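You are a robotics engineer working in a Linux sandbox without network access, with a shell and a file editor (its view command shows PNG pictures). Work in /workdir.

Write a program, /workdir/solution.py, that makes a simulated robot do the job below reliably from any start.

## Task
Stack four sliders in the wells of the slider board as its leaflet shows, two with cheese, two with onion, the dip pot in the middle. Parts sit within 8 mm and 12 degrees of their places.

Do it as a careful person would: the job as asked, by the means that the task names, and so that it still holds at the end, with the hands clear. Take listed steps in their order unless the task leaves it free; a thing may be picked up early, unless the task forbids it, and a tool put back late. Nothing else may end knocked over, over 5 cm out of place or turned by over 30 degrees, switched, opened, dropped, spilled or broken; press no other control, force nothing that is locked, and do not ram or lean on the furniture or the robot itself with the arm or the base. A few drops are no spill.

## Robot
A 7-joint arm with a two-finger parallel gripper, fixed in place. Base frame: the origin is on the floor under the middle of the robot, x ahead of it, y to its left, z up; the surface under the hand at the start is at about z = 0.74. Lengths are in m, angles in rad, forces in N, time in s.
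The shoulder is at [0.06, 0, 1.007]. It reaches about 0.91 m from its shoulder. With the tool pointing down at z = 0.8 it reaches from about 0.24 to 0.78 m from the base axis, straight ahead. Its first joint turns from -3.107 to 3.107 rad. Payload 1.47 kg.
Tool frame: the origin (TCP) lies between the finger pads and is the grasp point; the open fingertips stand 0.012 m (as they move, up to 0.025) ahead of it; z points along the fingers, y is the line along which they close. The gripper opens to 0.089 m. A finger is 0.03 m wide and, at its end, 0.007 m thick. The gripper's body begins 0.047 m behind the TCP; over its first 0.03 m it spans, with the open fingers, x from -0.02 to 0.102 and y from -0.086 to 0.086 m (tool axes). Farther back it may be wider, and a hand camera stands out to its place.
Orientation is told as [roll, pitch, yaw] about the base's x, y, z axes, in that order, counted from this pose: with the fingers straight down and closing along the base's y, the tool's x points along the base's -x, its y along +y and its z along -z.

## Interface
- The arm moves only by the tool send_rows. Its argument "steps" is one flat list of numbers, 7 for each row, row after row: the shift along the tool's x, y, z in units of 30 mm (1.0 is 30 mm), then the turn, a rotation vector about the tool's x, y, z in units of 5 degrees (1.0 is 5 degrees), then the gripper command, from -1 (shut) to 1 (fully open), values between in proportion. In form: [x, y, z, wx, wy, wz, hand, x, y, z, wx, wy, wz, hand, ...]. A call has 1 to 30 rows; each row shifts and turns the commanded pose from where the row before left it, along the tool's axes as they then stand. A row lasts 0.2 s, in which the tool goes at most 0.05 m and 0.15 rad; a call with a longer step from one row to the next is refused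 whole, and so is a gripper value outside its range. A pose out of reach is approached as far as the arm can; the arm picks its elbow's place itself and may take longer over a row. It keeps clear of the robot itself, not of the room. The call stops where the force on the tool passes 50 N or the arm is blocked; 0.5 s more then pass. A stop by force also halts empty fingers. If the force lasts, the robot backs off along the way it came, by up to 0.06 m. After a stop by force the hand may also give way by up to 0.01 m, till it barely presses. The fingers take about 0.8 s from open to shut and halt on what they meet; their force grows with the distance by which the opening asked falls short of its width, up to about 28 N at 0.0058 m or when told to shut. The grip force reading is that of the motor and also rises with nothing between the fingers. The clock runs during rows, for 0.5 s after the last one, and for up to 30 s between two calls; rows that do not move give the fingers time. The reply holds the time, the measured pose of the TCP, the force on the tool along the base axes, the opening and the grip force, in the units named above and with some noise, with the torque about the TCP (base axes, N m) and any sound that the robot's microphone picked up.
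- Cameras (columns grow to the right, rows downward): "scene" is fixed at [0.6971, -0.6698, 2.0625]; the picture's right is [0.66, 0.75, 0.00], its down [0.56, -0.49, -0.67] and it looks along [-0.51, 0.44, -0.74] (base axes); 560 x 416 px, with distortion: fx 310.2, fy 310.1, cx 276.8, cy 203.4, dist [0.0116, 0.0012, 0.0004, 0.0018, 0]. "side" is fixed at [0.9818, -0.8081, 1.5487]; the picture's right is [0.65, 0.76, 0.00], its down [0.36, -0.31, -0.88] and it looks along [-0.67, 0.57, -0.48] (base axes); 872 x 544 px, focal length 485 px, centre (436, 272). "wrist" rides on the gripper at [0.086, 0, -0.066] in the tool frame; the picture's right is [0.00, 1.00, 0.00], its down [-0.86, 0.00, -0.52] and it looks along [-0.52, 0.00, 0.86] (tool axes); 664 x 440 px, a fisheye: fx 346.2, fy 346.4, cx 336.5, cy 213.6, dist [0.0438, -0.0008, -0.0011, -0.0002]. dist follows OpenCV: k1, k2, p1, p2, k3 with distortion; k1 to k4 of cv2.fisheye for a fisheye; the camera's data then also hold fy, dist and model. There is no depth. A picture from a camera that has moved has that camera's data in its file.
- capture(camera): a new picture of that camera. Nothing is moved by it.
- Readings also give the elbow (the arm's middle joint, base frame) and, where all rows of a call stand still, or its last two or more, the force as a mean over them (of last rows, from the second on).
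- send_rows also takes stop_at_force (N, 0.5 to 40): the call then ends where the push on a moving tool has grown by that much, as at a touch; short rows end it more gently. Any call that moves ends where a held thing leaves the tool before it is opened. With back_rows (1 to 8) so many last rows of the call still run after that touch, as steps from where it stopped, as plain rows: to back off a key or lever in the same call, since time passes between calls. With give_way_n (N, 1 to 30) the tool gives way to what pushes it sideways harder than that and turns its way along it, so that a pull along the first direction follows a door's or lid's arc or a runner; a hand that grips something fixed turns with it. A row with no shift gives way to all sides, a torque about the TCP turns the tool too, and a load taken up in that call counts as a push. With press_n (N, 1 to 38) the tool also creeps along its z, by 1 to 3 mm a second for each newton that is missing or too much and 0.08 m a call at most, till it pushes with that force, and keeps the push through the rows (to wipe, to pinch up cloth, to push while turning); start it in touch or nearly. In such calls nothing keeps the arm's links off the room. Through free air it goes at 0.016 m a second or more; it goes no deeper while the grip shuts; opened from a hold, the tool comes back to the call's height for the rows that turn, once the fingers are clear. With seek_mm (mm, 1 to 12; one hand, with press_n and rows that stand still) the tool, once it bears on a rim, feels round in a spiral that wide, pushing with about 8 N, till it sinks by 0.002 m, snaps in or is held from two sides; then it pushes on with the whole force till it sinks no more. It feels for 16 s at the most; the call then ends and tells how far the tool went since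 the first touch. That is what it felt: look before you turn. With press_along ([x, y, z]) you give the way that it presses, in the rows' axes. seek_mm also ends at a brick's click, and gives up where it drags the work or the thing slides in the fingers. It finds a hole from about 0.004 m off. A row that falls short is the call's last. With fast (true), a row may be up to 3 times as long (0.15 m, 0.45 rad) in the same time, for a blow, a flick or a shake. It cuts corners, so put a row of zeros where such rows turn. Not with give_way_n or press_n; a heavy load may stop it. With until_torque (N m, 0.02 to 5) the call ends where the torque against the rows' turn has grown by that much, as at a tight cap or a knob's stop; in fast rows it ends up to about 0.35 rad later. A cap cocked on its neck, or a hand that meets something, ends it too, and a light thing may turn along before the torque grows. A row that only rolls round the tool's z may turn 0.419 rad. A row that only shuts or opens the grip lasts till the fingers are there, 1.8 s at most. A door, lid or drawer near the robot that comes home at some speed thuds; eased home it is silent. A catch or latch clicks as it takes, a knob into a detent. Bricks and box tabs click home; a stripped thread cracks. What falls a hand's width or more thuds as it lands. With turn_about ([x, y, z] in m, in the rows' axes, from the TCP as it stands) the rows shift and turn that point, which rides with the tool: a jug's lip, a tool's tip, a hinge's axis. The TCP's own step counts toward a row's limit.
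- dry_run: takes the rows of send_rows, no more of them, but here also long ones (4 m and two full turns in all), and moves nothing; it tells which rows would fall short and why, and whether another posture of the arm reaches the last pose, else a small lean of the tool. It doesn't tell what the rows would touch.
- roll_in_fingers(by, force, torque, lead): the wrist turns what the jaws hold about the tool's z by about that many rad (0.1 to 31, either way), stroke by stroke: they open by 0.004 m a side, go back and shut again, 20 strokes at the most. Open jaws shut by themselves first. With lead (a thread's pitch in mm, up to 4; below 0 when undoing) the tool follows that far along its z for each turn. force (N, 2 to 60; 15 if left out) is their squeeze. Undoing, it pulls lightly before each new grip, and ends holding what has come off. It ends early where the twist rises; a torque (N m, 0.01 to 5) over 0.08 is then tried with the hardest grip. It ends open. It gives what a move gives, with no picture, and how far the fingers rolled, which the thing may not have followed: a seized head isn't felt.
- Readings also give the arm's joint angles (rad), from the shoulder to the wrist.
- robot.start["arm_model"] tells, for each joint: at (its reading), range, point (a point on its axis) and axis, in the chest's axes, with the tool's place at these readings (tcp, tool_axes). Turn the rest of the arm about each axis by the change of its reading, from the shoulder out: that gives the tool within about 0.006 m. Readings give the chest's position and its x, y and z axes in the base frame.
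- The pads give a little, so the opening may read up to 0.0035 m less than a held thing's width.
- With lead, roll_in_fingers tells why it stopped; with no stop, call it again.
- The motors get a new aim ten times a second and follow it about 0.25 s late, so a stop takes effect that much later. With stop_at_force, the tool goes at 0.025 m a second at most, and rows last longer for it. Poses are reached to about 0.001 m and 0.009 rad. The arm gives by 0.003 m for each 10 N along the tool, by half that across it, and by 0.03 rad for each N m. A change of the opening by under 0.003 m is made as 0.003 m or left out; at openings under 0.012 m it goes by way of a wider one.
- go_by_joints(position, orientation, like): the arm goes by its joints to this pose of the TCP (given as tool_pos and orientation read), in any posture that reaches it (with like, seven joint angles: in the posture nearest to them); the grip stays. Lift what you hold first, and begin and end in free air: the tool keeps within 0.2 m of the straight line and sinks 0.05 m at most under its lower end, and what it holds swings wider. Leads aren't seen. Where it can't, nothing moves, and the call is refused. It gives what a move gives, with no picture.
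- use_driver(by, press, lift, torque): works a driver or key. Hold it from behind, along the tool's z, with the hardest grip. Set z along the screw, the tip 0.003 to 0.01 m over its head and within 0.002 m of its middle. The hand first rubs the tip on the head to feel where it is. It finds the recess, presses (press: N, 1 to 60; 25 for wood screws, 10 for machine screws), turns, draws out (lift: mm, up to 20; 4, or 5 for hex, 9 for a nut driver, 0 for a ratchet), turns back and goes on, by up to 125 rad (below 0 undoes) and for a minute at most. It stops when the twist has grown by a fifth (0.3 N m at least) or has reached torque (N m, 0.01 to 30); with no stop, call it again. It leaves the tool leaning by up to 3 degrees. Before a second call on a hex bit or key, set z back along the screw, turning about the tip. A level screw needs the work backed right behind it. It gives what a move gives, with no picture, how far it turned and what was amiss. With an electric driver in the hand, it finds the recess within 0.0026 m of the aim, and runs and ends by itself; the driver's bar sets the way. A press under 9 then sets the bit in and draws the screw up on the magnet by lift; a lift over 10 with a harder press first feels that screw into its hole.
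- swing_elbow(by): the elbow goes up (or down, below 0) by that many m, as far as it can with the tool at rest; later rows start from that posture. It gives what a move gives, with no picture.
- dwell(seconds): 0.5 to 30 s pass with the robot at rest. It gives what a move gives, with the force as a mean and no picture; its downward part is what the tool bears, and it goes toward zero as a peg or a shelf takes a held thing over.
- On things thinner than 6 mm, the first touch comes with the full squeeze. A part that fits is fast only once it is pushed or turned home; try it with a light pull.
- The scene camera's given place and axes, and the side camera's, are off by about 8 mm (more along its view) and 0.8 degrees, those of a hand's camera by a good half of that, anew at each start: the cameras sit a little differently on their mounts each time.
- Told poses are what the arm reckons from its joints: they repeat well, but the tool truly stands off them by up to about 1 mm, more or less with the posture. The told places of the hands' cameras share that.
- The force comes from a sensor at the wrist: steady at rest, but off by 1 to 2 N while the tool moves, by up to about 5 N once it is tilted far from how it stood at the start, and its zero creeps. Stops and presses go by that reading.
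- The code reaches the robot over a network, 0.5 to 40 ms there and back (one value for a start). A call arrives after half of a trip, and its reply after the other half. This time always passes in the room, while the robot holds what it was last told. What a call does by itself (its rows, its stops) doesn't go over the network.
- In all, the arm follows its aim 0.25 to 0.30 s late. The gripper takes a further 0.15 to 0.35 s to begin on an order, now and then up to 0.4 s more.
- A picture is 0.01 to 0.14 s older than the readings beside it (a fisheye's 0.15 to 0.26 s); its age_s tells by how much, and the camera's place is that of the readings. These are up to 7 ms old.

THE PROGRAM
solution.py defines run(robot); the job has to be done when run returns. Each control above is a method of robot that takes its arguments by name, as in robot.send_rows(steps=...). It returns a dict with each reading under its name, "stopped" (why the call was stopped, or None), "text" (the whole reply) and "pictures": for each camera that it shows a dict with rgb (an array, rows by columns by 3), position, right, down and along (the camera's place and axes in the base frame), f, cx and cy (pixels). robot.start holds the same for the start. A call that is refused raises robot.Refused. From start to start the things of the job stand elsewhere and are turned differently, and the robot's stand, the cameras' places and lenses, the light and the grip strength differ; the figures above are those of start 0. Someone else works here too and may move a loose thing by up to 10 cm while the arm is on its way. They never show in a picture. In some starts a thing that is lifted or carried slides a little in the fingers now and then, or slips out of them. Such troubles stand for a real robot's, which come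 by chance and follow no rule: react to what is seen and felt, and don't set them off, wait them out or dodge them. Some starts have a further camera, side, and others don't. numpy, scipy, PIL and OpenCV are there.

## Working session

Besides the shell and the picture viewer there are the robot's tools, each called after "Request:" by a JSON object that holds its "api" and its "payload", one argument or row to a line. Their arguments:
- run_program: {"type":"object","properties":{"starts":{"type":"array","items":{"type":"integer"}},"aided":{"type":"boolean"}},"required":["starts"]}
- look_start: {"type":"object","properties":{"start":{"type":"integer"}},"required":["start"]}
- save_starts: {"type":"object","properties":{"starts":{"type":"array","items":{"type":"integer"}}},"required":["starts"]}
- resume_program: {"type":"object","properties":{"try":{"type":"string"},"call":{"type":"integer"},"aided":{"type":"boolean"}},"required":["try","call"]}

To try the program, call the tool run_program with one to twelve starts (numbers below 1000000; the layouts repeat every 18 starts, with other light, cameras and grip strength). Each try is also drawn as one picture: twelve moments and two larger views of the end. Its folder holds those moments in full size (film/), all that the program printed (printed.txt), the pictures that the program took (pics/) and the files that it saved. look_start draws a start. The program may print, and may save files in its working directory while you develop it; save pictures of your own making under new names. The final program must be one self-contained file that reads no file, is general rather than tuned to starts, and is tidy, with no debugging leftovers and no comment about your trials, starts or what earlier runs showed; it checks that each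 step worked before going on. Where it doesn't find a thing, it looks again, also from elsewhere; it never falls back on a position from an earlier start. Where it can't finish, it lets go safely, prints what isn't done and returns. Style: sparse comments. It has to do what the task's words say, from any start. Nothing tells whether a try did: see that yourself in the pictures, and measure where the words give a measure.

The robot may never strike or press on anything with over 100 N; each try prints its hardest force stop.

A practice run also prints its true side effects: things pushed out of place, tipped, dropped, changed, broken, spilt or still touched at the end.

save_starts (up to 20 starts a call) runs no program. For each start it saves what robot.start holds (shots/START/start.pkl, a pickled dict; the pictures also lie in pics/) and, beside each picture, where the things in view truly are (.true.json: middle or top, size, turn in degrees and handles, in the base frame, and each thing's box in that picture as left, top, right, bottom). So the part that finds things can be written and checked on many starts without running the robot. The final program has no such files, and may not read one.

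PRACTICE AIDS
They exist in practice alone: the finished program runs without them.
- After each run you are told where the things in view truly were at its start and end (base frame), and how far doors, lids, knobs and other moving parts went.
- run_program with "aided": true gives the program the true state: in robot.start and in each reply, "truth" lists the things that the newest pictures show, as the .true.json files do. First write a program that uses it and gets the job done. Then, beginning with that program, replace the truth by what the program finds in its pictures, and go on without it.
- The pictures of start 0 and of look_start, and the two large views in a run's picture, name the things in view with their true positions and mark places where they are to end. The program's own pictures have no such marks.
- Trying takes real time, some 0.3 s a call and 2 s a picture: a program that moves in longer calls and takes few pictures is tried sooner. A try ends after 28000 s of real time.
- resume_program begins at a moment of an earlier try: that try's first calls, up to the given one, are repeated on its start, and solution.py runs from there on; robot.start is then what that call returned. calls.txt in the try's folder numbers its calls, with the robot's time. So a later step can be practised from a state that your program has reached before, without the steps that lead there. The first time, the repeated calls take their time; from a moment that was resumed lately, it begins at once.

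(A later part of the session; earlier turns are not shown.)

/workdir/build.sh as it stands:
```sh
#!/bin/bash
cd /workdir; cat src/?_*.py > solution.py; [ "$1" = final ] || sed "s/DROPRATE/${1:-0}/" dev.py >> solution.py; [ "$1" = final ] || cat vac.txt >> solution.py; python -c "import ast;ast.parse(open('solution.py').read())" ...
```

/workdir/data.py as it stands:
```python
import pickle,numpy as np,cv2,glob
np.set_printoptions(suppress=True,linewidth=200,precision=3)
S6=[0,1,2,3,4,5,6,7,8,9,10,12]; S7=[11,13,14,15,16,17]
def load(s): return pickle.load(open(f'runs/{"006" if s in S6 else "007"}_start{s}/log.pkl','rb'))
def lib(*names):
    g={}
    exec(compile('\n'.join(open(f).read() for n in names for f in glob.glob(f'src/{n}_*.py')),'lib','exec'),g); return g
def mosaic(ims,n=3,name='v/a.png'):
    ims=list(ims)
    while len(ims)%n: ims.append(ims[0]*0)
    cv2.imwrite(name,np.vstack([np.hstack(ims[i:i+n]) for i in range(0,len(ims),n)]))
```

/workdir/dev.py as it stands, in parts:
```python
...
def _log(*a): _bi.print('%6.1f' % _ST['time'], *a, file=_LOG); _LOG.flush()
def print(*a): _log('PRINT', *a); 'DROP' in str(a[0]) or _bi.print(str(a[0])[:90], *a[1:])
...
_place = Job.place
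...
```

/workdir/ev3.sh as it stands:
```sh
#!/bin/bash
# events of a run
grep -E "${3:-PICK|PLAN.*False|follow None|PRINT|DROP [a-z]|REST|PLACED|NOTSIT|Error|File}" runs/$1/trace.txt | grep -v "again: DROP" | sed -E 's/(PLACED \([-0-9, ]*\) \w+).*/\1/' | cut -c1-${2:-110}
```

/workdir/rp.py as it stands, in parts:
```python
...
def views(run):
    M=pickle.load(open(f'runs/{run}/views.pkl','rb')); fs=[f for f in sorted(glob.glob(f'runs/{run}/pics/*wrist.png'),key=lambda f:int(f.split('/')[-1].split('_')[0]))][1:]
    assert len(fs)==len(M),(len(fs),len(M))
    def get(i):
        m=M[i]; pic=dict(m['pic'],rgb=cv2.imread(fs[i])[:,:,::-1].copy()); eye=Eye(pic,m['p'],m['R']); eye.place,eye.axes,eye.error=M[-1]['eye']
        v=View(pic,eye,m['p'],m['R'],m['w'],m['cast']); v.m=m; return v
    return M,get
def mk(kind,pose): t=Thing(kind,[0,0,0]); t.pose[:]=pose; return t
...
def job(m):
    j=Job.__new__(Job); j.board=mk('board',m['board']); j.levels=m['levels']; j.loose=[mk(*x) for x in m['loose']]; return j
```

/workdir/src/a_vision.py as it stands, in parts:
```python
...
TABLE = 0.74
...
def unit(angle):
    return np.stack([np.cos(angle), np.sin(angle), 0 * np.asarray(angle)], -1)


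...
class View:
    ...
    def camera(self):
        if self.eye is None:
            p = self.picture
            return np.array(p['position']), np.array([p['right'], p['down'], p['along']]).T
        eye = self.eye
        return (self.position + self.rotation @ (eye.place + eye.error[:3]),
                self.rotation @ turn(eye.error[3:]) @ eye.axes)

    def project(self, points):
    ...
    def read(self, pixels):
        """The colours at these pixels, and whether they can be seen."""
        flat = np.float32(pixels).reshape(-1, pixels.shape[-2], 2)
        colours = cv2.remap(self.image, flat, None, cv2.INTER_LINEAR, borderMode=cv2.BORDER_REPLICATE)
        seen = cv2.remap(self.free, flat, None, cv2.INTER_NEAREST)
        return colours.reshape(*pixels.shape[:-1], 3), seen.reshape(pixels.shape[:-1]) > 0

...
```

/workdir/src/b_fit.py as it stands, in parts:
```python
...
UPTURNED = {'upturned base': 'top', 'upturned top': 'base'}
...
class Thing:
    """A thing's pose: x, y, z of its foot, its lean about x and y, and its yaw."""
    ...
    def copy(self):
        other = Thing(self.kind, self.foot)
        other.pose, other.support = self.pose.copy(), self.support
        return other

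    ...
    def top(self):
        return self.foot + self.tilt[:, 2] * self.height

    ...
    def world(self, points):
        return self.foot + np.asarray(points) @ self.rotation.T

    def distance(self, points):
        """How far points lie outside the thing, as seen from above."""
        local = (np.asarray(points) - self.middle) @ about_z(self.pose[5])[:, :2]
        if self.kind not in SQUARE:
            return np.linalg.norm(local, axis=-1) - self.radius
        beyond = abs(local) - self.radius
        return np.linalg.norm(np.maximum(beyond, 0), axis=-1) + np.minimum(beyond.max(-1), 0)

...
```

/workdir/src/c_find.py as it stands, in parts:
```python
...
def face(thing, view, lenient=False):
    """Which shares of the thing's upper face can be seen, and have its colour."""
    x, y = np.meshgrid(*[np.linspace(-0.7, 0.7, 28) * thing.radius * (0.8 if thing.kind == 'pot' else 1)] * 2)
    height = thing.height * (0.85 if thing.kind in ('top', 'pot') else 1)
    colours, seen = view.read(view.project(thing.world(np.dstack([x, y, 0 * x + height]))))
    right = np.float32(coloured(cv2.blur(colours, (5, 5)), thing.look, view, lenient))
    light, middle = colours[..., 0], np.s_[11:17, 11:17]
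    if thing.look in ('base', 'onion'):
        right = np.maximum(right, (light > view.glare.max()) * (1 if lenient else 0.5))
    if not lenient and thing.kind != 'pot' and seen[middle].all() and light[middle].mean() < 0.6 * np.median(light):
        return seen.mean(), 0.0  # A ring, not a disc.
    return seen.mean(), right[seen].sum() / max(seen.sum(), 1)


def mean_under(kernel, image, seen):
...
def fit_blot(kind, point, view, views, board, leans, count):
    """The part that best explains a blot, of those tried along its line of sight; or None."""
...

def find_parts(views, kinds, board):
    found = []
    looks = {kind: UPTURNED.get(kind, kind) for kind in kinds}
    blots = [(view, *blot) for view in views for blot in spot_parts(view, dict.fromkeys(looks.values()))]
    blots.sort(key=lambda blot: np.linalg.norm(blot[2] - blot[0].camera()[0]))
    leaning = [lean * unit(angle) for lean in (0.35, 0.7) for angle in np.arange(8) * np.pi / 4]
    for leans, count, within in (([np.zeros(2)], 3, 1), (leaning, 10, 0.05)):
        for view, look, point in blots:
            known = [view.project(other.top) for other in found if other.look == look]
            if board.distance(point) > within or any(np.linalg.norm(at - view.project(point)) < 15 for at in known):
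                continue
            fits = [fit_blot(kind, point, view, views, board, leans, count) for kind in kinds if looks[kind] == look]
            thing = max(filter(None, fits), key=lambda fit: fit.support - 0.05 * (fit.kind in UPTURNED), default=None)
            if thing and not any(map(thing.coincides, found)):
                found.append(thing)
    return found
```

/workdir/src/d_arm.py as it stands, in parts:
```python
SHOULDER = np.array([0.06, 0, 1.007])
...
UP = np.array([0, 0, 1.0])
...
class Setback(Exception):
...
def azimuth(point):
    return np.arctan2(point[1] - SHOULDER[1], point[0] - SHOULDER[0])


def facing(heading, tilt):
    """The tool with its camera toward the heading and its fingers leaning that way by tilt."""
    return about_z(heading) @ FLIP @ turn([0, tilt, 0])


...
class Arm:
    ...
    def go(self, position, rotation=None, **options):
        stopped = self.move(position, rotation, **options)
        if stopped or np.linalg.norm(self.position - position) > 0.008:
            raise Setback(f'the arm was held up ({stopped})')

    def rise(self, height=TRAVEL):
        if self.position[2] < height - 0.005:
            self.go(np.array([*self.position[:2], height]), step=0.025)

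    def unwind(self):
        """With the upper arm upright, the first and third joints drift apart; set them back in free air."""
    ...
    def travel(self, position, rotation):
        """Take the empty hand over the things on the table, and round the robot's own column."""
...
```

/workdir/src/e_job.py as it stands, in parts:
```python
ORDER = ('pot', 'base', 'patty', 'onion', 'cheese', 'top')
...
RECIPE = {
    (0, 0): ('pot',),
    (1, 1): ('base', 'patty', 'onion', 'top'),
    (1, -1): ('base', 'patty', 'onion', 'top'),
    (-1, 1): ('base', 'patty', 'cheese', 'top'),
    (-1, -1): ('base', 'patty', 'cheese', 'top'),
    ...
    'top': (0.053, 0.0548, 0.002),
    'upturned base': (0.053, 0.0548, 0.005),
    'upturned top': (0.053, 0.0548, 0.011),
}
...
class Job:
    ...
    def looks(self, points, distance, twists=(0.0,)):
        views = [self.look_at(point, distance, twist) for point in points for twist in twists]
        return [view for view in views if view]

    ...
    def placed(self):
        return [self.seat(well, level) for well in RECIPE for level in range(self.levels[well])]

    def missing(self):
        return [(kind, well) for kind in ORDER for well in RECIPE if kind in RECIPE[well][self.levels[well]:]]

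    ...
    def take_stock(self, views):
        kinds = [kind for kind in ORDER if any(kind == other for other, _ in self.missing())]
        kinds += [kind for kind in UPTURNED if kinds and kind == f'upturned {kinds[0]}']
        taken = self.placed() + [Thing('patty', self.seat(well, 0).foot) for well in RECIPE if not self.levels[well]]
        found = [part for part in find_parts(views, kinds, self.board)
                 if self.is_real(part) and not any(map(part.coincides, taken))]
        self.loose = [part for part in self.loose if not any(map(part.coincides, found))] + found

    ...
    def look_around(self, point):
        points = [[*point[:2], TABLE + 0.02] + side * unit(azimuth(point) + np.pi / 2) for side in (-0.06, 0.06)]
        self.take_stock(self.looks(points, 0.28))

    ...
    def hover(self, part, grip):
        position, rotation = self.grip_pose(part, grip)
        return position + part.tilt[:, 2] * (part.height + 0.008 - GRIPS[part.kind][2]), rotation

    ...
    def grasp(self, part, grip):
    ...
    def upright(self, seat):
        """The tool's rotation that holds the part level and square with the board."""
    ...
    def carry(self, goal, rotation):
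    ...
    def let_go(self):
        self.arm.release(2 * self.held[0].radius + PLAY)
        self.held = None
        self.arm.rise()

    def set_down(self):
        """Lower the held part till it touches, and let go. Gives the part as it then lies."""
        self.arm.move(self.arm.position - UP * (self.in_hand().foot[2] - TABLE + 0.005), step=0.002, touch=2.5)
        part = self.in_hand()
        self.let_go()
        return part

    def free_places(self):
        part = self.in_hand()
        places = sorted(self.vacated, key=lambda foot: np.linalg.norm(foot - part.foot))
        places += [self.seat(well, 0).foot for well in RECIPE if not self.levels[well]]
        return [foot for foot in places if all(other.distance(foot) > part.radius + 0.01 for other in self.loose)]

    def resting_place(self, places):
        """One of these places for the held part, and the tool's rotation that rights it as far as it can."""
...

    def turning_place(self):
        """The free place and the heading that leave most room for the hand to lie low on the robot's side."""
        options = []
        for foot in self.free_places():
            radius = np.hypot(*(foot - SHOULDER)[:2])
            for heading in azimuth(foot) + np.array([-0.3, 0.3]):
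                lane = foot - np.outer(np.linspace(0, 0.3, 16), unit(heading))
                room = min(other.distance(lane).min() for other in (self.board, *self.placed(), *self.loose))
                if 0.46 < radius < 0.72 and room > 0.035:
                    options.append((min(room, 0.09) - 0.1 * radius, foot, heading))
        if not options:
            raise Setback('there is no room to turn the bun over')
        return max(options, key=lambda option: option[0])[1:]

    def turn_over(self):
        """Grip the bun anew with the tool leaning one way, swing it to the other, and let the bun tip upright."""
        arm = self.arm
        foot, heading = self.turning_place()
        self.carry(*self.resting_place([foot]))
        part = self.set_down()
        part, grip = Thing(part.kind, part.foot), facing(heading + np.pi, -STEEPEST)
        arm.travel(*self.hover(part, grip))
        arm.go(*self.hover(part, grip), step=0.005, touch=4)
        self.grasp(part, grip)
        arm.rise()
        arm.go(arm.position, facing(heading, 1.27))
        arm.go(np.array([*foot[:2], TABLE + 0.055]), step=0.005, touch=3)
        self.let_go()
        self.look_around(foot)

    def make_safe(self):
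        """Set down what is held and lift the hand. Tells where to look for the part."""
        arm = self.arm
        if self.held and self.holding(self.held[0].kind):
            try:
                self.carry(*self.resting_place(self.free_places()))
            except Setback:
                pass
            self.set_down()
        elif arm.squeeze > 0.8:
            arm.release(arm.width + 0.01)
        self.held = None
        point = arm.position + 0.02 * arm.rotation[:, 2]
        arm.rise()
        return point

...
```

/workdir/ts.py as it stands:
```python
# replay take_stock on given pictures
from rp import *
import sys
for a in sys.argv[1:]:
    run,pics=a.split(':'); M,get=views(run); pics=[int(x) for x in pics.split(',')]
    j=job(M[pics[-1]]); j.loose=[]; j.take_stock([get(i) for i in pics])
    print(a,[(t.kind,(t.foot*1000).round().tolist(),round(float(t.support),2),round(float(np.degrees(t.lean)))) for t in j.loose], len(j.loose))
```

View /workdir/runs/045_start0/film.png

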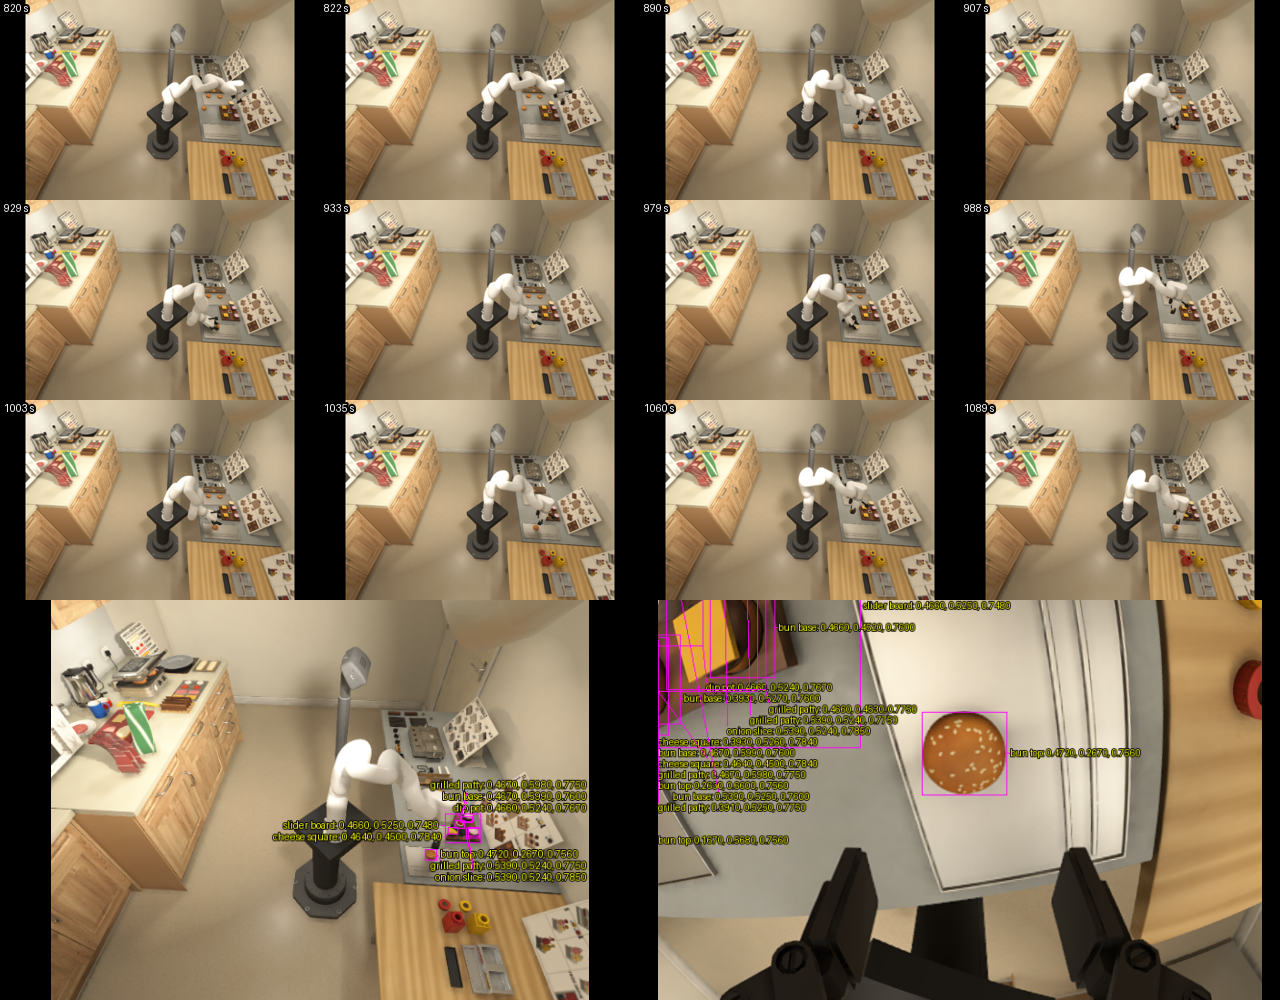

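```bash
cd /workdir; python - <<'E'
e='src/e_job.py'
s=open(e).read()
i,j=s.index('    def turning_place'),s.index('    def make_safe')
s=s[:i]+'''    def turning_place(self):
        """The free place with most room for the hand to lie low on the robot's side, and the heading to grip from."""
        options = []
        for foot in self.free_places():
            for side in (-0.3, 0.3):
                lane = np.linspace(foot, foot - 0.16 * unit(azimuth(foot) + np.array([0, side])), 9)
                room = min(other.distance(lane).min() - 0.04 * (other.peak > TABLE + 0.035)
                           for other in (self.board, *self.placed(), *self.loose))
                if 0.46 < np.hypot(*(foot - SHOULDER)[:2]) < 0.72 and room > 0.03:
                    options.append((min(room, 0.07) - 3 * abs(foot[2] - TABLE), foot, azimuth(foot) + side + np.pi))
        if not options:
            raise Setback('there is no room to turn the bun over')
        return max(options, key=lambda option: option[0])[1:]

    def turn_over(self):
        """Grip the bun anew with the tool leaning one way, swing it to the other, and let the bun tip upright."""
        arm = self.arm
        foot, heading = self.turning_place()
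        self.carry(*self.resting_place([foot]))
        part = self.set_down()
        part, grip = Thing(part.kind, part.foot), facing(heading, -0.82)
        arm.travel(*self.hover(part, grip))
        arm.go(*self.hover(part, grip), step=0.005, touch=5)
        self.grasp(part, grip)
        arm.rise()
        arm.unwind()
        for tilt in (0, 1.18):
            arm.go(foot + 0.2 * UP, facing(azimuth(foot), tilt))
        arm.go(part.foot + 0.037 * UP, step=0.005, touch=8)
        self.let_go()
        arm.go(foot + 0.2 * UP, facing(azimuth(foot), 0))
        self.look_around(foot)

'''+s[j:]
open(e,'w').write(s)
E
cat > tp.py <<'E'
from rp import *
seen=set()
for r in sorted(glob.glob('runs/0[23][0-9]_start*/views.pkl')):
    n=int(r.split('start')[1].split('/')[0])%18
    M=pickle.load(open(r,'rb'))
    if n in seen or len(M)<60 or len(M[11]['loose'])<15: continue
    seen.add(n); m=M[11]; out=[]
    L=[mk(*x) for x in m['loose']]
    pot=[x for x in M[10]['truth'] or [] if x['name']=='dip pot']
    for kind,lv in (('base',1),('top',4)):
        j=job(m); done=ORDER[:ORDER.index(kind)+1]
        j.loose=[t for t in L if t.kind not in done]; j.vacated=[t.foot for t in L if t.kind in done]+[np.array([*x['centre'][:2],.741]) for x in pot]
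        j.levels={w:min(lv,len(RECIPE[w])) for w in RECIPE}; j.levels[1,1]-=1
        j.in_hand=lambda:Thing('top',[0.3,0.4,0.8])
        try:
            f,h=j.turning_place(); lane=np.linspace(f,f+0.16*unit(h),9)
            out.append('%s r%.2f z%.3f room %.0f'%(((f-j.board.foot)@j.board.rotation)[:2].round(2),np.hypot(*(f-SHOULDER)[:2]),f[2],1000*min(o.distance(lane).min() for o in (j.board,*j.loose))))
        except Setback: out.append('none')
    print(n,out)
E
python tp.py
```

```text
9 ['[-0.15  0.15] r0.54 z0.744 room 56', '[-0.24  0.23] r0.51 z0.743 room 205']
10 ['[-0.15  0.03] r0.51 z0.741 room 55', '[-0.2   0.14] r0.54 z0.744 room 123']
11 ['[-0.1   0.18] r0.53 z0.743 room 65', '[-0.21  0.26] r0.50 z0.743 room 209']
12 ['[-0.15  0.02] r0.49 z0.739 room 62', '[ 0.12 -0.32] r0.69 z0.744 room 168']
13 ['[-0.03  0.17] r0.58 z0.743 room 56', '[-0.14  0.25] r0.54 z0.742 room 161']
14 ['[-0.18  0.18] r0.53 z0.743 room 56', '[-0.18  0.18] r0.53 z0.743 room 127']
16 ['[-0.03  0.18] r0.57 z0.743 room 61', '[0.05 0.28] r0.68 z0.743 room 165']
17 ['[-0.06  0.16] r0.61 z0.744 room 50', '[-0.15  0.23] r0.60 z0.744 room 153']
15 ['[-0.25  0.08] r0.47 z0.740 room 89', '[-0.25  0.08] r0.47 z0.740 room 158']
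0 ['[0.   0.19] r0.66 z0.743 room 56', '[-0.16  0.18] r0.50 z0.744 room 113']
1 ['[-0.16  0.01] r0.49 z0.741 room 68', '[-0.12  0.24] r0.71 z0.744 room 136']
2 ['[-0.21  0.08] r0.46 z0.739 room 117', '[-0.21  0.08] r0.46 z0.739 room 124']
3 ['[-0.13  0.16] r0.48 z0.744 room 56', '[-0.03 -0.32] r0.48 z0.742 room 156']
4 ['[-0.14  0.14] r0.54 z0.744 room 56', '[-0.15  0.23] r0.60 z0.743 room 144']
5 ['[-0.2   0.14] r0.47 z0.744 room 56', '[-0.2   0.14] r0.47 z0.744 room 119']
8 ['[-0.22  0.16] r0.56 z0.744 room 56', '[-0.21  0.02] r0.47 z0.741 room 119']
6 ['[-0.17  0.05] r0.48 z0.739 room 84', '[-0.22  0.21] r0.58 z0.743 room 178']
7 ['[-0.19  0.14] r0.50 z0.743 room 53', '[-0.12  0.24] r0.62 z0.743 room 142']
```

```bash
cd /workdir; python - <<'E'
def sub(f,a,b,n=1):
    s=open(f).read(); assert s.count(a)==n,(f,a,s.count(a)); open(f,'w').write(s.replace(a,b))
sub('src/e_job.py','''                if 0.46 < np.hypot(*(foot - SHOULDER)[:2]) < 0.72 and room > 0.03:
                    options.append((min(room, 0.07) - 3 * abs(foot[2] - TABLE), foot, azimuth(foot) + side + np.pi))
''','''                if 0.46 < np.hypot(*(foot - SHOULDER)[:2]) < 0.72 and room > 0.03:
                    score = min(room, 0.07) - 3 * abs(foot[2] - TABLE) - 0.1 * self.board.distance(lane).max()
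                    options.append((score, foot, azimuth(foot) + side + np.pi))
''')
open('dev.py','a').write('''_FLIPPED = set()
def _flipping_place(self, well):
    kind = self.held[0].kind; left = sum(k == kind for k, _ in self.missing())
    if kind not in _FLIPPED and (kind, left) in (('base', 1), ('top', 4)):
        _FLIPPED.add(kind); _log('DROP flip', kind); self.turn_over(); raise Setback('DROP')
    _place(self, well)
if _DROP < 0: Job.place = _flipping_place
''')
E
python tp.py | cut -c1-100 | head -8; ./build.sh -1
```

```text
9 ['[-0.07  0.16] r0.62 z0.743 room 56', '[-0.07  0.24] r0.65 z0.743 room 143']
10 ['[-0.15  0.03] r0.51 z0.741 room 55', '[-0.08  0.23] r0.70 z0.745 room 119']
11 ['[-0.1   0.18] r0.53 z0.743 room 65', '[-0.12  0.27] r0.57 z0.744 room 113']
12 ['[-0.15  0.02] r0.49 z0.739 room 62', '[-0.15  0.18] r0.59 z0.744 room 93']
13 ['[-0.03  0.17] r0.58 z0.743 room 56', '[-0.14  0.25] r0.54 z0.742 room 114']
14 ['[-0.18  0.18] r0.53 z0.743 room 56', '[-0.    0.25] r0.72 z0.744 room 142']
16 ['[-0.03  0.18] r0.57 z0.743 room 61', '[0.05 0.28] r0.68 z0.743 room 165']
17 ['[-0.06  0.16] r0.61 z0.744 room 50', '[-0.07  0.24] r0.66 z0.745 room 120']
1286 solution.py
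```

Request:
{"api": "run_program", "payload": {
  "starts": [1,4,11],
  "aided": true
}}

```text
start 1: the program ran to its end; ended at 1181 s after 810 calls; force stops 0; side effects: none; picture: runs/046_start1/film.png
truly, at the start (base frame, m): slider board middle [0.261, 0.573, 0.748], turned -55.0 degrees; dip pot middle [0.128, 0.49, 0.755], turned -146.0 degrees; bun base middle [0.021, 0.586, 0.752], turned 133.0 degrees; grilled patty middle [0.235, 0.329, 0.751], turned -66.0 degrees; cheese square middle [0.307, 0.269, 0.751], turned -46.0 degrees; bun top middle [-0.036, 0.647, 0.756], turned 133.0 degrees; bun base middle [0.082, 0.643, 0.752], turned -157.0 degrees; grilled patty middle [0.309, 0.387, 0.751], turned 169.0 degrees; cheese square middle [0.367, 0.327, 0.751], turned -40.0 degrees; bun top middle [0.024, 0.704, 0.756], turned -177.0 degrees; bun base middle [0.142, 0.7, 0.752], turned -87.0 degrees; grilled patty middle [0.369, 0.445, 0.751], turned -156.0 degrees; onion slice middle [0.427, 0.384, 0.752], turned -34.0 degrees; bun top middle [0.085, 0.761, 0.756], turned -127.0 degrees; bun base middle [0.203, 0.757, 0.752], turned -17.0 degrees; grilled patty middle [0.363, 0.224, 0.747], turned -139.0 degrees
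truly, at the end (base frame, m): slider board middle [0.261, 0.573, 0.748], turned -55.0 degrees; dip pot middle [0.26, 0.573, 0.767], turned 174.0 degrees; bun base middle [0.083, 0.644, 0.752], turned 31.0 degrees; grilled patty middle [0.235, 0.329, 0.751], turned -66.0 degrees; cheese square middle [0.307, 0.269, 0.751], turned -46.0 degrees; bun top middle [-0.036, 0.647, 0.756], turned 133.0 degrees; bun base middle [0.248, 0.501, 0.76], turned 150.0 degrees; grilled patty middle [0.309, 0.387, 0.751], turned 169.0 degrees; cheese square middle [0.367, 0.327, 0.751], turned -40.0 degrees; bun top middle [0.024, 0.704, 0.756], turned -177.0 degrees; bun base middle [0.274, 0.646, 0.76], turned -136.0 degrees; grilled patty middle [0.369, 0.445, 0.751], turned -156.0 degrees; onion slice middle [0.427, 0.384, 0.752], turned -34.0 degrees; bun top middle [0.085, 0.761, 0.756], turned -127.0 degrees; bun base middle [0.334, 0.56, 0.76], turned -61.0 degrees; grilled patty middle [0.363, 0.224, 0.747], turned -139.0 degrees
Trying again: the dip pot is no longer where it was seen.
Trying again: the bun base does not go into its well.
Trying again: the bun base does not go into its well.
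Trying again: the bun base does not go into its well.
Trying again: the bun base does not go into its well.
Trying again: the bun base does not go into its well.
Trying again: the bun base does not go into its well.
Trying again: the bun base does not go into its well.
Trying again: the bun base does not go into its well.
Stopping: the bun base could not be placed.
Not done: 1 x bun base, 4 x patty, 2 x onion, 2 x cheese, 4 x bun top

start 4: the program ran to its end; ended at 677 s after 459 calls; force stops 0; side effects: none; picture: runs/046_start4/film.png
truly, at the start (base frame, m): slider board middle [0.257, 0.51, 0.748], turned -53.0 degrees; dip pot middle [0.09, 0.418, 0.755], turned 88.0 degrees; bun base middle [0.059, 0.539, 0.752], turned 135.0 degrees; grilled patty middle [0.302, 0.319, 0.751], turned 131.0 degrees; cheese square middle [0.357, 0.256, 0.751], turned -49.0 degrees; bun top middle [-0.001, 0.598, 0.756], turned 135.0 degrees; bun base middle [0.117, 0.598, 0.752], turned -155.0 degrees; grilled patty middle [0.387, 0.64, 0.747], turned 146.0 degrees; cheese square middle [0.419, 0.31, 0.751], turned -43.0 degrees; bun top middle [0.057, 0.657, 0.756], turned -175.0 degrees; bun base middle [0.175, 0.657, 0.752], turned -85.0 degrees; grilled patty middle [0.426, 0.428, 0.751], turned -159.0 degrees; onion slice middle [0.482, 0.365, 0.752], turned -37.0 degrees; bun top middle [0.116, 0.716, 0.756], turned -125.0 degrees; bun base middle [0.234, 0.716, 0.752], turned -15.0 degrees; grilled patty middle [0.489, 0.483, 0.751], turned -124.0 degrees
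truly, at the end (base frame, m): slider board middle [0.257, 0.51, 0.748], turned -53.0 degrees; dip pot middle [0.258, 0.511, 0.767], turned 57.0 degrees; bun base middle [0.057, 0.538, 0.752], turned 58.0 degrees; grilled patty middle [0.302, 0.319, 0.751], turned 131.0 degrees; cheese square middle [0.357, 0.256, 0.751], turned -49.0 degrees; bun top middle [-0.001, 0.598, 0.756], turned 135.0 degrees; bun base middle [0.248, 0.438, 0.76], turned 158.0 degrees; grilled patty middle [0.387, 0.64, 0.747], turned 146.0 degrees; cheese square middle [0.419, 0.31, 0.751], turned -43.0 degrees; bun top middle [0.057, 0.658, 0.756], turned -115.0 degrees; bun base middle [0.33, 0.5, 0.76], turned -132.0 degrees; grilled patty middle [0.426, 0.428, 0.751], turned -159.0 degrees; onion slice middle [0.482, 0.365, 0.752], turned -37.0 degrees; bun top middle [0.116, 0.716, 0.756], turned -125.0 degrees; bun base middle [0.268, 0.583, 0.76], turned -69.0 degrees; grilled patty middle [0.489, 0.483, 0.751], turned -124.0 degrees
Trying again: the dip pot is no longer where it was seen.
Trying again: there is no room to turn the bun over.
Trying again: there is no room to turn the bun over.
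Stopping: no bun base was found.
Not done: 1 x bun base, 4 x patty, 2 x onion, 2 x cheese, 4 x bun top

start 11: the program ran to its end; ended at 877 s after 602 calls; force stops 0; side effects: none; picture: runs/046_start11/film.png
truly, at the start (base frame, m): slider board middle [0.366, 0.451, 0.748], turned -48.0 degrees; dip pot middle [0.237, 0.222, 0.755], turned -180.0 degrees; bun base middle [0.093, 0.438, 0.752], turned 135.0 degrees; grilled patty middle [0.343, 0.192, 0.751], turned 137.0 degrees; cheese square middle [0.404, 0.134, 0.751], turned -43.0 degrees; bun top middle [0.034, 0.498, 0.756], turned 135.0 degrees; bun base middle [0.163, 0.325, 0.748], turned 115.0 degrees; grilled patty middle [0.399, 0.252, 0.751], turned 172.0 degrees; cheese square middle [0.461, 0.195, 0.751], turned -37.0 degrees; bun top middle [0.095, 0.568, 0.756], turned 71.0 degrees; bun base middle [0.173, 0.518, 0.752], turned 31.0 degrees; grilled patty middle [0.279, 0.335, 0.747], turned 149.0 degrees; onion slice middle [0.517, 0.255, 0.752], turned -31.0 degrees; bun top middle [0.166, 0.634, 0.756], turned -66.0 degrees; bun base middle [0.27, 0.613, 0.752], turned -15.0 degrees; grilled patty middle [0.513, 0.373, 0.751], turned -118.0 degrees
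truly, at the end (base frame, m): slider board middle [0.366, 0.451, 0.748], turned -48.0 degrees; dip pot middle [0.366, 0.451, 0.767], turned 179.0 degrees; bun base middle [0.293, 0.455, 0.76], turned 23.0 degrees; grilled patty middle [0.363, 0.379, 0.775], turned 145.0 degrees; cheese square middle [0.364, 0.378, 0.784], turned -47.0 degrees; bun top middle [0.37, 0.524, 0.801], turned 80.0 degrees; bun base middle [0.364, 0.379, 0.76], turned 85.0 degrees; grilled patty middle [0.293, 0.455, 0.775], turned 178.0 degrees; cheese square middle [0.293, 0.455, 0.784], turned -48.0 degrees; bun top middle [0.362, 0.378, 0.799], turned 27.0 degrees; bun base middle [0.37, 0.526, 0.76], turned -5.0 degrees; grilled patty middle [0.439, 0.448, 0.775], turned 134.0 degrees; onion slice middle [0.44, 0.447, 0.785], turned -17.0 degrees; bun top middle [0.293, 0.455, 0.799], turned 131.0 degrees; bun base middle [0.44, 0.448, 0.76], turned -44.0 degrees; grilled patty middle [0.37, 0.525, 0.775], turned -59.0 degrees
Trying again: the dip pot is no longer where it was seen.
Trying again: the arm was held up (stopped in row 5: the held thing left the tool; the com
Trying again: the patty slipped out of the fingers.
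Done: four sliders and the dip pot are on the board.
```

```bash
cd /workdir; for r in runs/046*; do echo $r; ./ev3.sh ${r#runs/} 110 'DROP [a-z]|TURNAT|upturned|PRINT|Error' | grep -v -E "follow|settle|LETGO"; done
```

```text
runs/046_start1
  61.5 PRINT Trying again: the dip pot is no longer where it was seen.
 214.9 DROP flip base
 214.9 TURNAT [0.082 0.644 0.745] 2.8415926535897933
 437.9 STOCK upturned base [145.7, 818.5, 744.9] lean 0.0 sup 0.95
 437.9 PICK upturned base [145.7, 818.5, 744.9] lean 0.0 sup 0.95
 474.6 TURNAT [0.022 0.587 0.744] 3.441592653589793
 600.8 PRINT Trying again: the bun base does not go into its well.
 677.9 PRINT Trying again: the bun base does not go into its well.
 757.5 PRINT Trying again: the bun base does not go into its well.
 774.7 STOCK upturned base [86.4, 762.3, 743.4] lean 0.0 sup 0.98
 834.9 PRINT Trying again: the bun base does not go into its well.
 851.7 STOCK upturned base [86.5, 762.1, 742.8] lean 0.0 sup 0.98
 917.1 PRINT Trying again: the bun base does not go into its well.
 934.9 STOCK upturned base [86.3, 762.3, 743.1] lean 0.0 sup 0.98
 995.9 PRINT Trying again: the bun base does not go into its well.
1072.7 PRINT Trying again: the bun base does not go into its well.
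1152.7 PRINT Trying again: the bun base does not go into its well.
1180.7 PRINT Stopping: the bun base could not be placed.
1180.7 PRINT Not done: 1 x bun base, 4 x patty, 2 x onion, 2 x cheese, 4 x bun top
runs/046_start11
  58.5 PRINT Trying again: the dip pot is no longer where it was seen.
 209.7 DROP flip base
 209.7 TURNAT [0.173 0.517 0.744] 2.8415926535897924
 239.5 PRINT Trying again: the arm was held up (stopped in row 5: the held thing left the tool; the commanded 
 316.5 PRINT Trying again: the patty slipped out of the fingers.
 597.5 DROP flip top
 597.5 TURNAT [0.173 0.517 0.744] 2.8415926535897924
 656.9 STOCK upturned top [172.1, 509.0, 743.6] lean 0.0 sup 0.86
 662.5 STOCK upturned top [172.1, 509.0, 743.2] lean 0.0 sup 0.93
 765.8 PICK upturned top [172.1, 509.0, 743.2] lean 0.0 sup 0.93
 780.8 TURNAT [0.166 0.633 0.744] 2.8415926535897933
 876.6 PRINT Done: four sliders and the dip pot are on the board.
runs/046_start4
  58.5 PRINT Trying again: the dip pot is no longer where it was seen.
 210.8 DROP flip base
 210.8 TURNAT [0.058 0.538 0.743] 3.4415926535897934
 271.1 STOCK upturned base [116.7, 716.8, 741.8] lean 0.0 sup 0.98
 357.4 STOCK upturned base [57.2, 657.0, 743.3] lean 0.0 sup 0.96
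 357.4 PICK upturned base [57.2, 657.0, 743.3] lean 0.0 sup 0.96
 392.5 PRINT Trying again: there is no room to turn the bun over.
 481.4 STOCK upturned base [56.6, 656.9, 742.5] lean 0.0 sup 0.97
 481.4 PICK upturned base [56.6, 656.9, 742.5] lean 0.0 sup 0.97
 515.4 PRINT Trying again: there is no room to turn the bun over.
 677.0 PRINT Stopping: no bun base was found.
 677.0 PRINT Not done: 1 x bun base, 4 x patty, 2 x onion, 2 x cheese, 4 x bun top
```

```bash
cd /workdir; for r in 1 4 11; do ./ev3.sh 046_start$r 130 'PICK pot|follow (None )?pot|settle_pose pot|STOCK pot|PIC 1[1-3]$' | head -9; done; ./ev3.sh 046_start4 60 'PIC |DROP' | awk '$1>205 && $1<275'
```

```text
  41.7 STOCK pot [128.7, 490.6, 740.2] lean 0.0 sup 0.96 ERR [0.7, 0.6, 0.2] tilt 0
  41.7 PICK pot [128.7, 490.6, 740.2] lean 0.0 sup 0.96 ERR [0.7, 0.6, 0.2] tilt 0
  55.9 PIC 11
  55.9 follow pot [129.0, 490.6, 740.0] lean 0.0 sup 0.99 ERR [1.0, 0.6, 0.0] tilt 0
  55.9 settle_pose pot [129.0, 490.6, 740.0] lean 0.0 sup 0.99 ERR [1.0, 0.6, -0.0] tilt 0
  61.5 PIC 12
  61.5 follow None pot [129.0, 490.6, 740.0] lean 0.0 sup 0.99 ERR [-49.0, 77.6, -0.0] tilt 0
  65.3 PIC 13
  67.5 STOCK pot [178.5, 414.3, 741.2] lean 0.0 sup 0.98 ERR [0.5, 1.3, 1.2] tilt 0
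  40.4 STOCK pot [89.7, 417.9, 738.8] lean 0.0 sup 0.95 ERR [-0.3, -0.1, -1.2] tilt 0
  40.4 PICK pot [89.7, 417.9, 738.8] lean 0.0 sup 0.95 ERR [-0.3, -0.1, -1.2] tilt 0
  53.7 PIC 11
  53.7 follow pot [89.8, 417.4, 739.3] lean 0.0 sup 0.99 ERR [-0.2, -0.6, -0.7] tilt 0
  53.7 settle_pose pot [89.8, 417.4, 739.4] lean 0.0 sup 0.98 ERR [-0.2, -0.6, -0.6] tilt 0
  58.5 PIC 12
  58.5 follow None pot [89.8, 417.4, 739.4] lean 0.0 sup 0.98 ERR [-85.2, 47.4, -0.6] tilt 0
  62.1 PIC 13
  64.7 STOCK pot [174.5, 370.9, 740.2] lean 0.0 sup 0.99 ERR [-0.5, 0.9, 0.2] tilt 0
  40.1 STOCK pot [237.2, 224.9, 742.9] lean 0.0 sup 0.89 ERR [0.2, 2.9, 2.9] tilt 0
  40.1 PICK pot [237.2, 224.9, 742.9] lean 0.0 sup 0.89 ERR [0.2, 2.9, 2.9] tilt 0
  53.7 PIC 11
  53.7 follow pot [236.7, 221.6, 740.9] lean 0.0 sup 0.98 ERR [-0.3, -0.4, 0.9] tilt 0
  53.7 settle_pose pot [236.5, 221.4, 740.5] lean 0.0 sup 0.98 ERR [-0.5, -0.6, 0.5] tilt 0
  58.5 PIC 12
  58.5 follow None pot [236.5, 221.4, 740.5] lean 0.0 sup 0.98 ERR [-48.5, -45.6, 0.5] tilt 0
  62.2 PIC 13
  65.5 STOCK pot [284.5, 266.7, 740.5] lean 0.0 sup 0.99 ERR [-0.5, -0.3, 0.5] tilt 0
 205.2 PIC 33
 210.8 DROP flip base
 268.9 PIC 34
 271.1 PIC 35
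```

```bash
cd /workdir; python - <<'E'
from rp import *
M,get=views('046_start4')
ims=[]
for i in (34,35):
    v=get(i); im=v.picture['rgb'][:,:,::-1].copy(); ims.append(im)
    T=[x for x in M[i]['truth'] if x['name'] in('bun base','bun top')]
    for x in T:
        p=np.array(x['centre'])+[0,0,0.008]; px=v.project(p[None]); c,seen=v.read(px[None]+np.mgrid[-8:9,-8:9].T.reshape(1,-1,2))
        l,r,y=np.median(c[0],0)
        if seen.all(): print(i,x['name'],x['centre'],x['tilt'],'hue %.0f sat %.2f light %.2f'%(np.degrees(np.arctan2(y,r)),np.hypot(r,y)/l,l))
mosaic(ims,2)
E
```

```text
34 bun base [0.057, 0.538, 0.752] 180 hue 42 sat 0.70 light 0.91
34 bun top [-0.001, 0.598, 0.756] 0 hue 40 sat 0.67 light 0.95
34 bun top [0.057, 0.657, 0.756] 0 hue 44 sat 0.66 light 0.99
34 bun base [0.33, 0.5, 0.76] 0 hue 65 sat 0.29 light 1.26
34 bun base [0.268, 0.583, 0.76] 0 hue 69 sat 0.27 light 1.34
35 bun base [0.057, 0.538, 0.752] 180 hue 44 sat 0.72 light 0.89
35 bun top [-0.001, 0.598, 0.756] 0 hue 41 sat 0.66 light 0.90
35 bun top [0.057, 0.657, 0.756] 0 hue 43 sat 0.67 light 0.92
35 bun base [0.33, 0.5, 0.76] 0 hue 64 sat 0.29 light 1.16
35 bun top [0.116, 0.716, 0.756] 0 hue 42 sat 0.67 light 0.89
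35 bun base [0.268, 0.583, 0.76] 0 hue 68 sat 0.27 light 1.25
```

View /workdir/v/a.png

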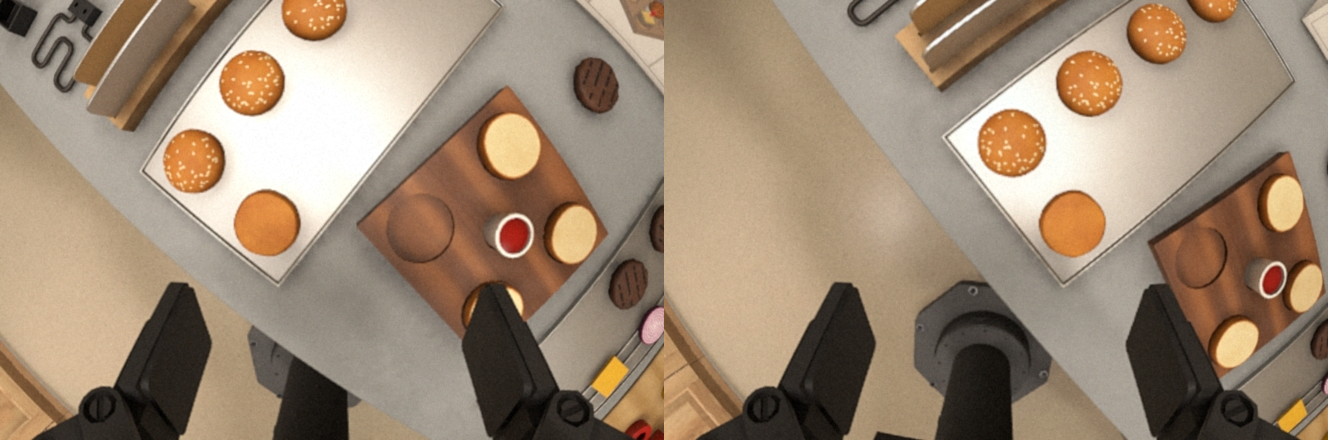

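```bash
cd /workdir; cat > sd.py <<'E'
from rp import *
from multiprocessing import Pool
def stat(thing,view):
    x, y = np.meshgrid(*[np.linspace(-0.7, 0.7, 28) * thing.radius] * 2)
    colours, seen = view.read(view.project(thing.world(np.dstack([x, y, 0 * x + thing.height]))))
    light=np.ascontiguousarray(colours[...,0]); inner=np.s_[5:-5,5:-5]
    if not seen[inner].all(): return None
    hp=(light/cv2.medianBlur(light,5))[inner]
    return np.percentile(hp,95)-1, hp.std(), (light[inner]/cv2.blur(light,(7,7))[inner]).std()
def one(a):
    run,idx=a; cv2.setNumThreads(1); M,get=views(run); out=[]
    for i in idx:
        if i>=len(M): break
        v=get(i)
        for x in M[i]['truth'] or []:
            up=x['name']=='bun base' and x['tilt']>170
            if (x['name']=='bun top' and x['tilt']<5) or up or (x['name']=='bun base' and x['tilt']<3 and x['centre'][2]<0.755):
                t=Thing('upturned base',np.array(x['centre'])-[0,0,0.008 if x['name']=='bun base' else 0.0125])
                d=np.linalg.norm((v.camera()[0]-t.foot)[:2])
                s=stat(t,v) if d<0.25 else None
                if s: out.append((run,'up' if up else x['name'],np.linalg.norm(v.camera()[0]-t.foot),*s))
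    return out
if __name__=='__main__':
    jobs=[(r.split('/')[-1],range(5,11)) for g in ('029*','030*','022*','019*') for r in sorted(glob.glob('runs/'+g))]+[('046_start4',range(34,60)),('046_start1',range(34,60))]
    with Pool(2) as p: R=sum(p.map(one,jobs),[])
    for k in ('bun top','up','bun base'):
        A=np.array([r[3:] for r in R if r[1]==k]); print(k,len(A)); print(np.percentile(A,[0,1,5,50,95,99,100],axis=0).round(3).T)
    for r in sorted([r for r in R if r[1]=='bun top'],key=lambda r:r[5])[:6]: print(r[0],np.round(r[2:],3))
E
python sd.py
```

```text
bun top 262
[[0.067 0.08  0.102 0.162 0.229 0.262 0.307]
 [0.03  0.031 0.038 0.06  0.082 0.099 0.129]
 [0.039 0.041 0.048 0.07  0.092 0.104 0.12 ]]
up 23
[[0.01  0.01  0.011 0.013 0.016 0.017 0.018]
 [0.006 0.006 0.007 0.008 0.009 0.01  0.011]
 [0.008 0.009 0.009 0.01  0.012 0.012 0.012]]
bun base 330
[[0.002 0.003 0.003 0.006 0.01  0.012 0.015]
 [0.002 0.002 0.002 0.004 0.006 0.007 0.008]
 [0.002 0.003 0.003 0.006 0.008 0.009 0.01 ]]
030_start97 [0.401 0.079 0.031 0.039]
029_start97 [0.402 0.08  0.031 0.04 ]
030_start106 [0.397 0.067 0.03  0.04 ]
029_start106 [0.395 0.071 0.031 0.042]
029_start97 [0.393 0.097 0.035 0.043]
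030_start106 [0.335 0.093 0.035 0.044]
```

```bash
cd /workdir; python - <<'E'
def sub(f,a,b,n=1):
    s=open(f).read(); assert s.count(a)==n,(f,a,s.count(a)); open(f,'w').write(s.replace(a,b))
c,e='src/c_find.py','src/e_job.py'
sub(c,'''  # A ring, not a disc.
''','''  # A ring, not a disc.
    if not lenient and thing.kind == 'upturned base' and (light / cv2.blur(light, (7, 7)))[5:-5, 5:-5].std() > 0.025:
        return seen.mean(), 0.0  # Sesame seeds: a bun top.
''')
sub(c,'''            fits = [fit_blot(kind, point, view, views, board, leans, count) for kind in kinds if looks[kind] == look]
            thing = max(filter(None, fits), key=lambda fit: fit.support - 0.05 * (fit.kind in UPTURNED), default=None)
''','''            fits = (fit_blot(kind, point, view, views, board, leans, count) for kind in kinds if looks[kind] == look)
            thing = next(filter(None, fits), None)
''')
sub(c,'''def find_parts(views, kinds, board):
''','''def find_parts(views, kinds, board):
    """The parts in these views; of two kinds that look alike, the earlier is tried first."""
''')
sub(e,'''        kinds += [kind for kind in UPTURNED if kinds and kind == f'upturned {kinds[0]}']
''','''        kinds = [kind for kind in UPTURNED if kinds and kind == f'upturned {kinds[0]}'] + kinds
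''')
sub(e,"'upturned base': (0.053, 0.0548, 0.005)","'upturned base': (0.053, 0.0548, 0.003)")
sub(e,"'upturned top': (0.053, 0.0548, 0.011)","'upturned top': (0.053, 0.0548, 0.007)")
sub(e,"facing(heading, -0.82)","facing(heading, -0.8)")
E
python ts.py 046_start4:34,35 046_start4:36,37,38,39,40,41,42 046_start1:35,36 046_start1:38,39,40,41,42,43 | tr -d ' ' | sed -E "s/\('(patty|cheese|onion)'[^)]*\),?//g"; ./build.sh -1
```

```text
046_start4:34,35[('top',[-1.0,598.0,743.0],0.92,0),('upturnedbase',[57.0,538.0,743.0],0.95,0),('top',[57.0,657.0,743.0],0.95,0),('top',[117.0,717.0,742.0],0.97,0),]5
046_start4:36,37,38,39,40,41,42[('upturnedbase',[57.0,538.0,743.0],0.93,0),('top',[-1.0,598.0,742.0],0.93,0),('top',[57.0,657.0,742.0],0.94,0),('top',[116.0,716.0,743.0],0.95,0),('top',[174.0,775.0,742.0],0.95,0),]13
046_start1:35,36[('top',[25.0,705.0,742.0],0.97,0),('upturnedbase',[84.0,644.0,743.0],0.95,0),('top',[-36.0,648.0,742.0],0.97,0),('top',[86.0,762.0,743.0],0.97,0),('top',[147.0,820.0,743.0],0.97,0)]5
046_start1:38,39,40,41,42,43[('upturnedbase',[83.0,645.0,744.0],0.95,0),('top',[25.0,705.0,744.0],0.96,0),('top',[146.0,819.0,744.0],0.94,0),('top',[-36.0,648.0,743.0],0.97,0),('top',[85.0,762.0,744.0],0.95,0),]13
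1289 solution.py
```

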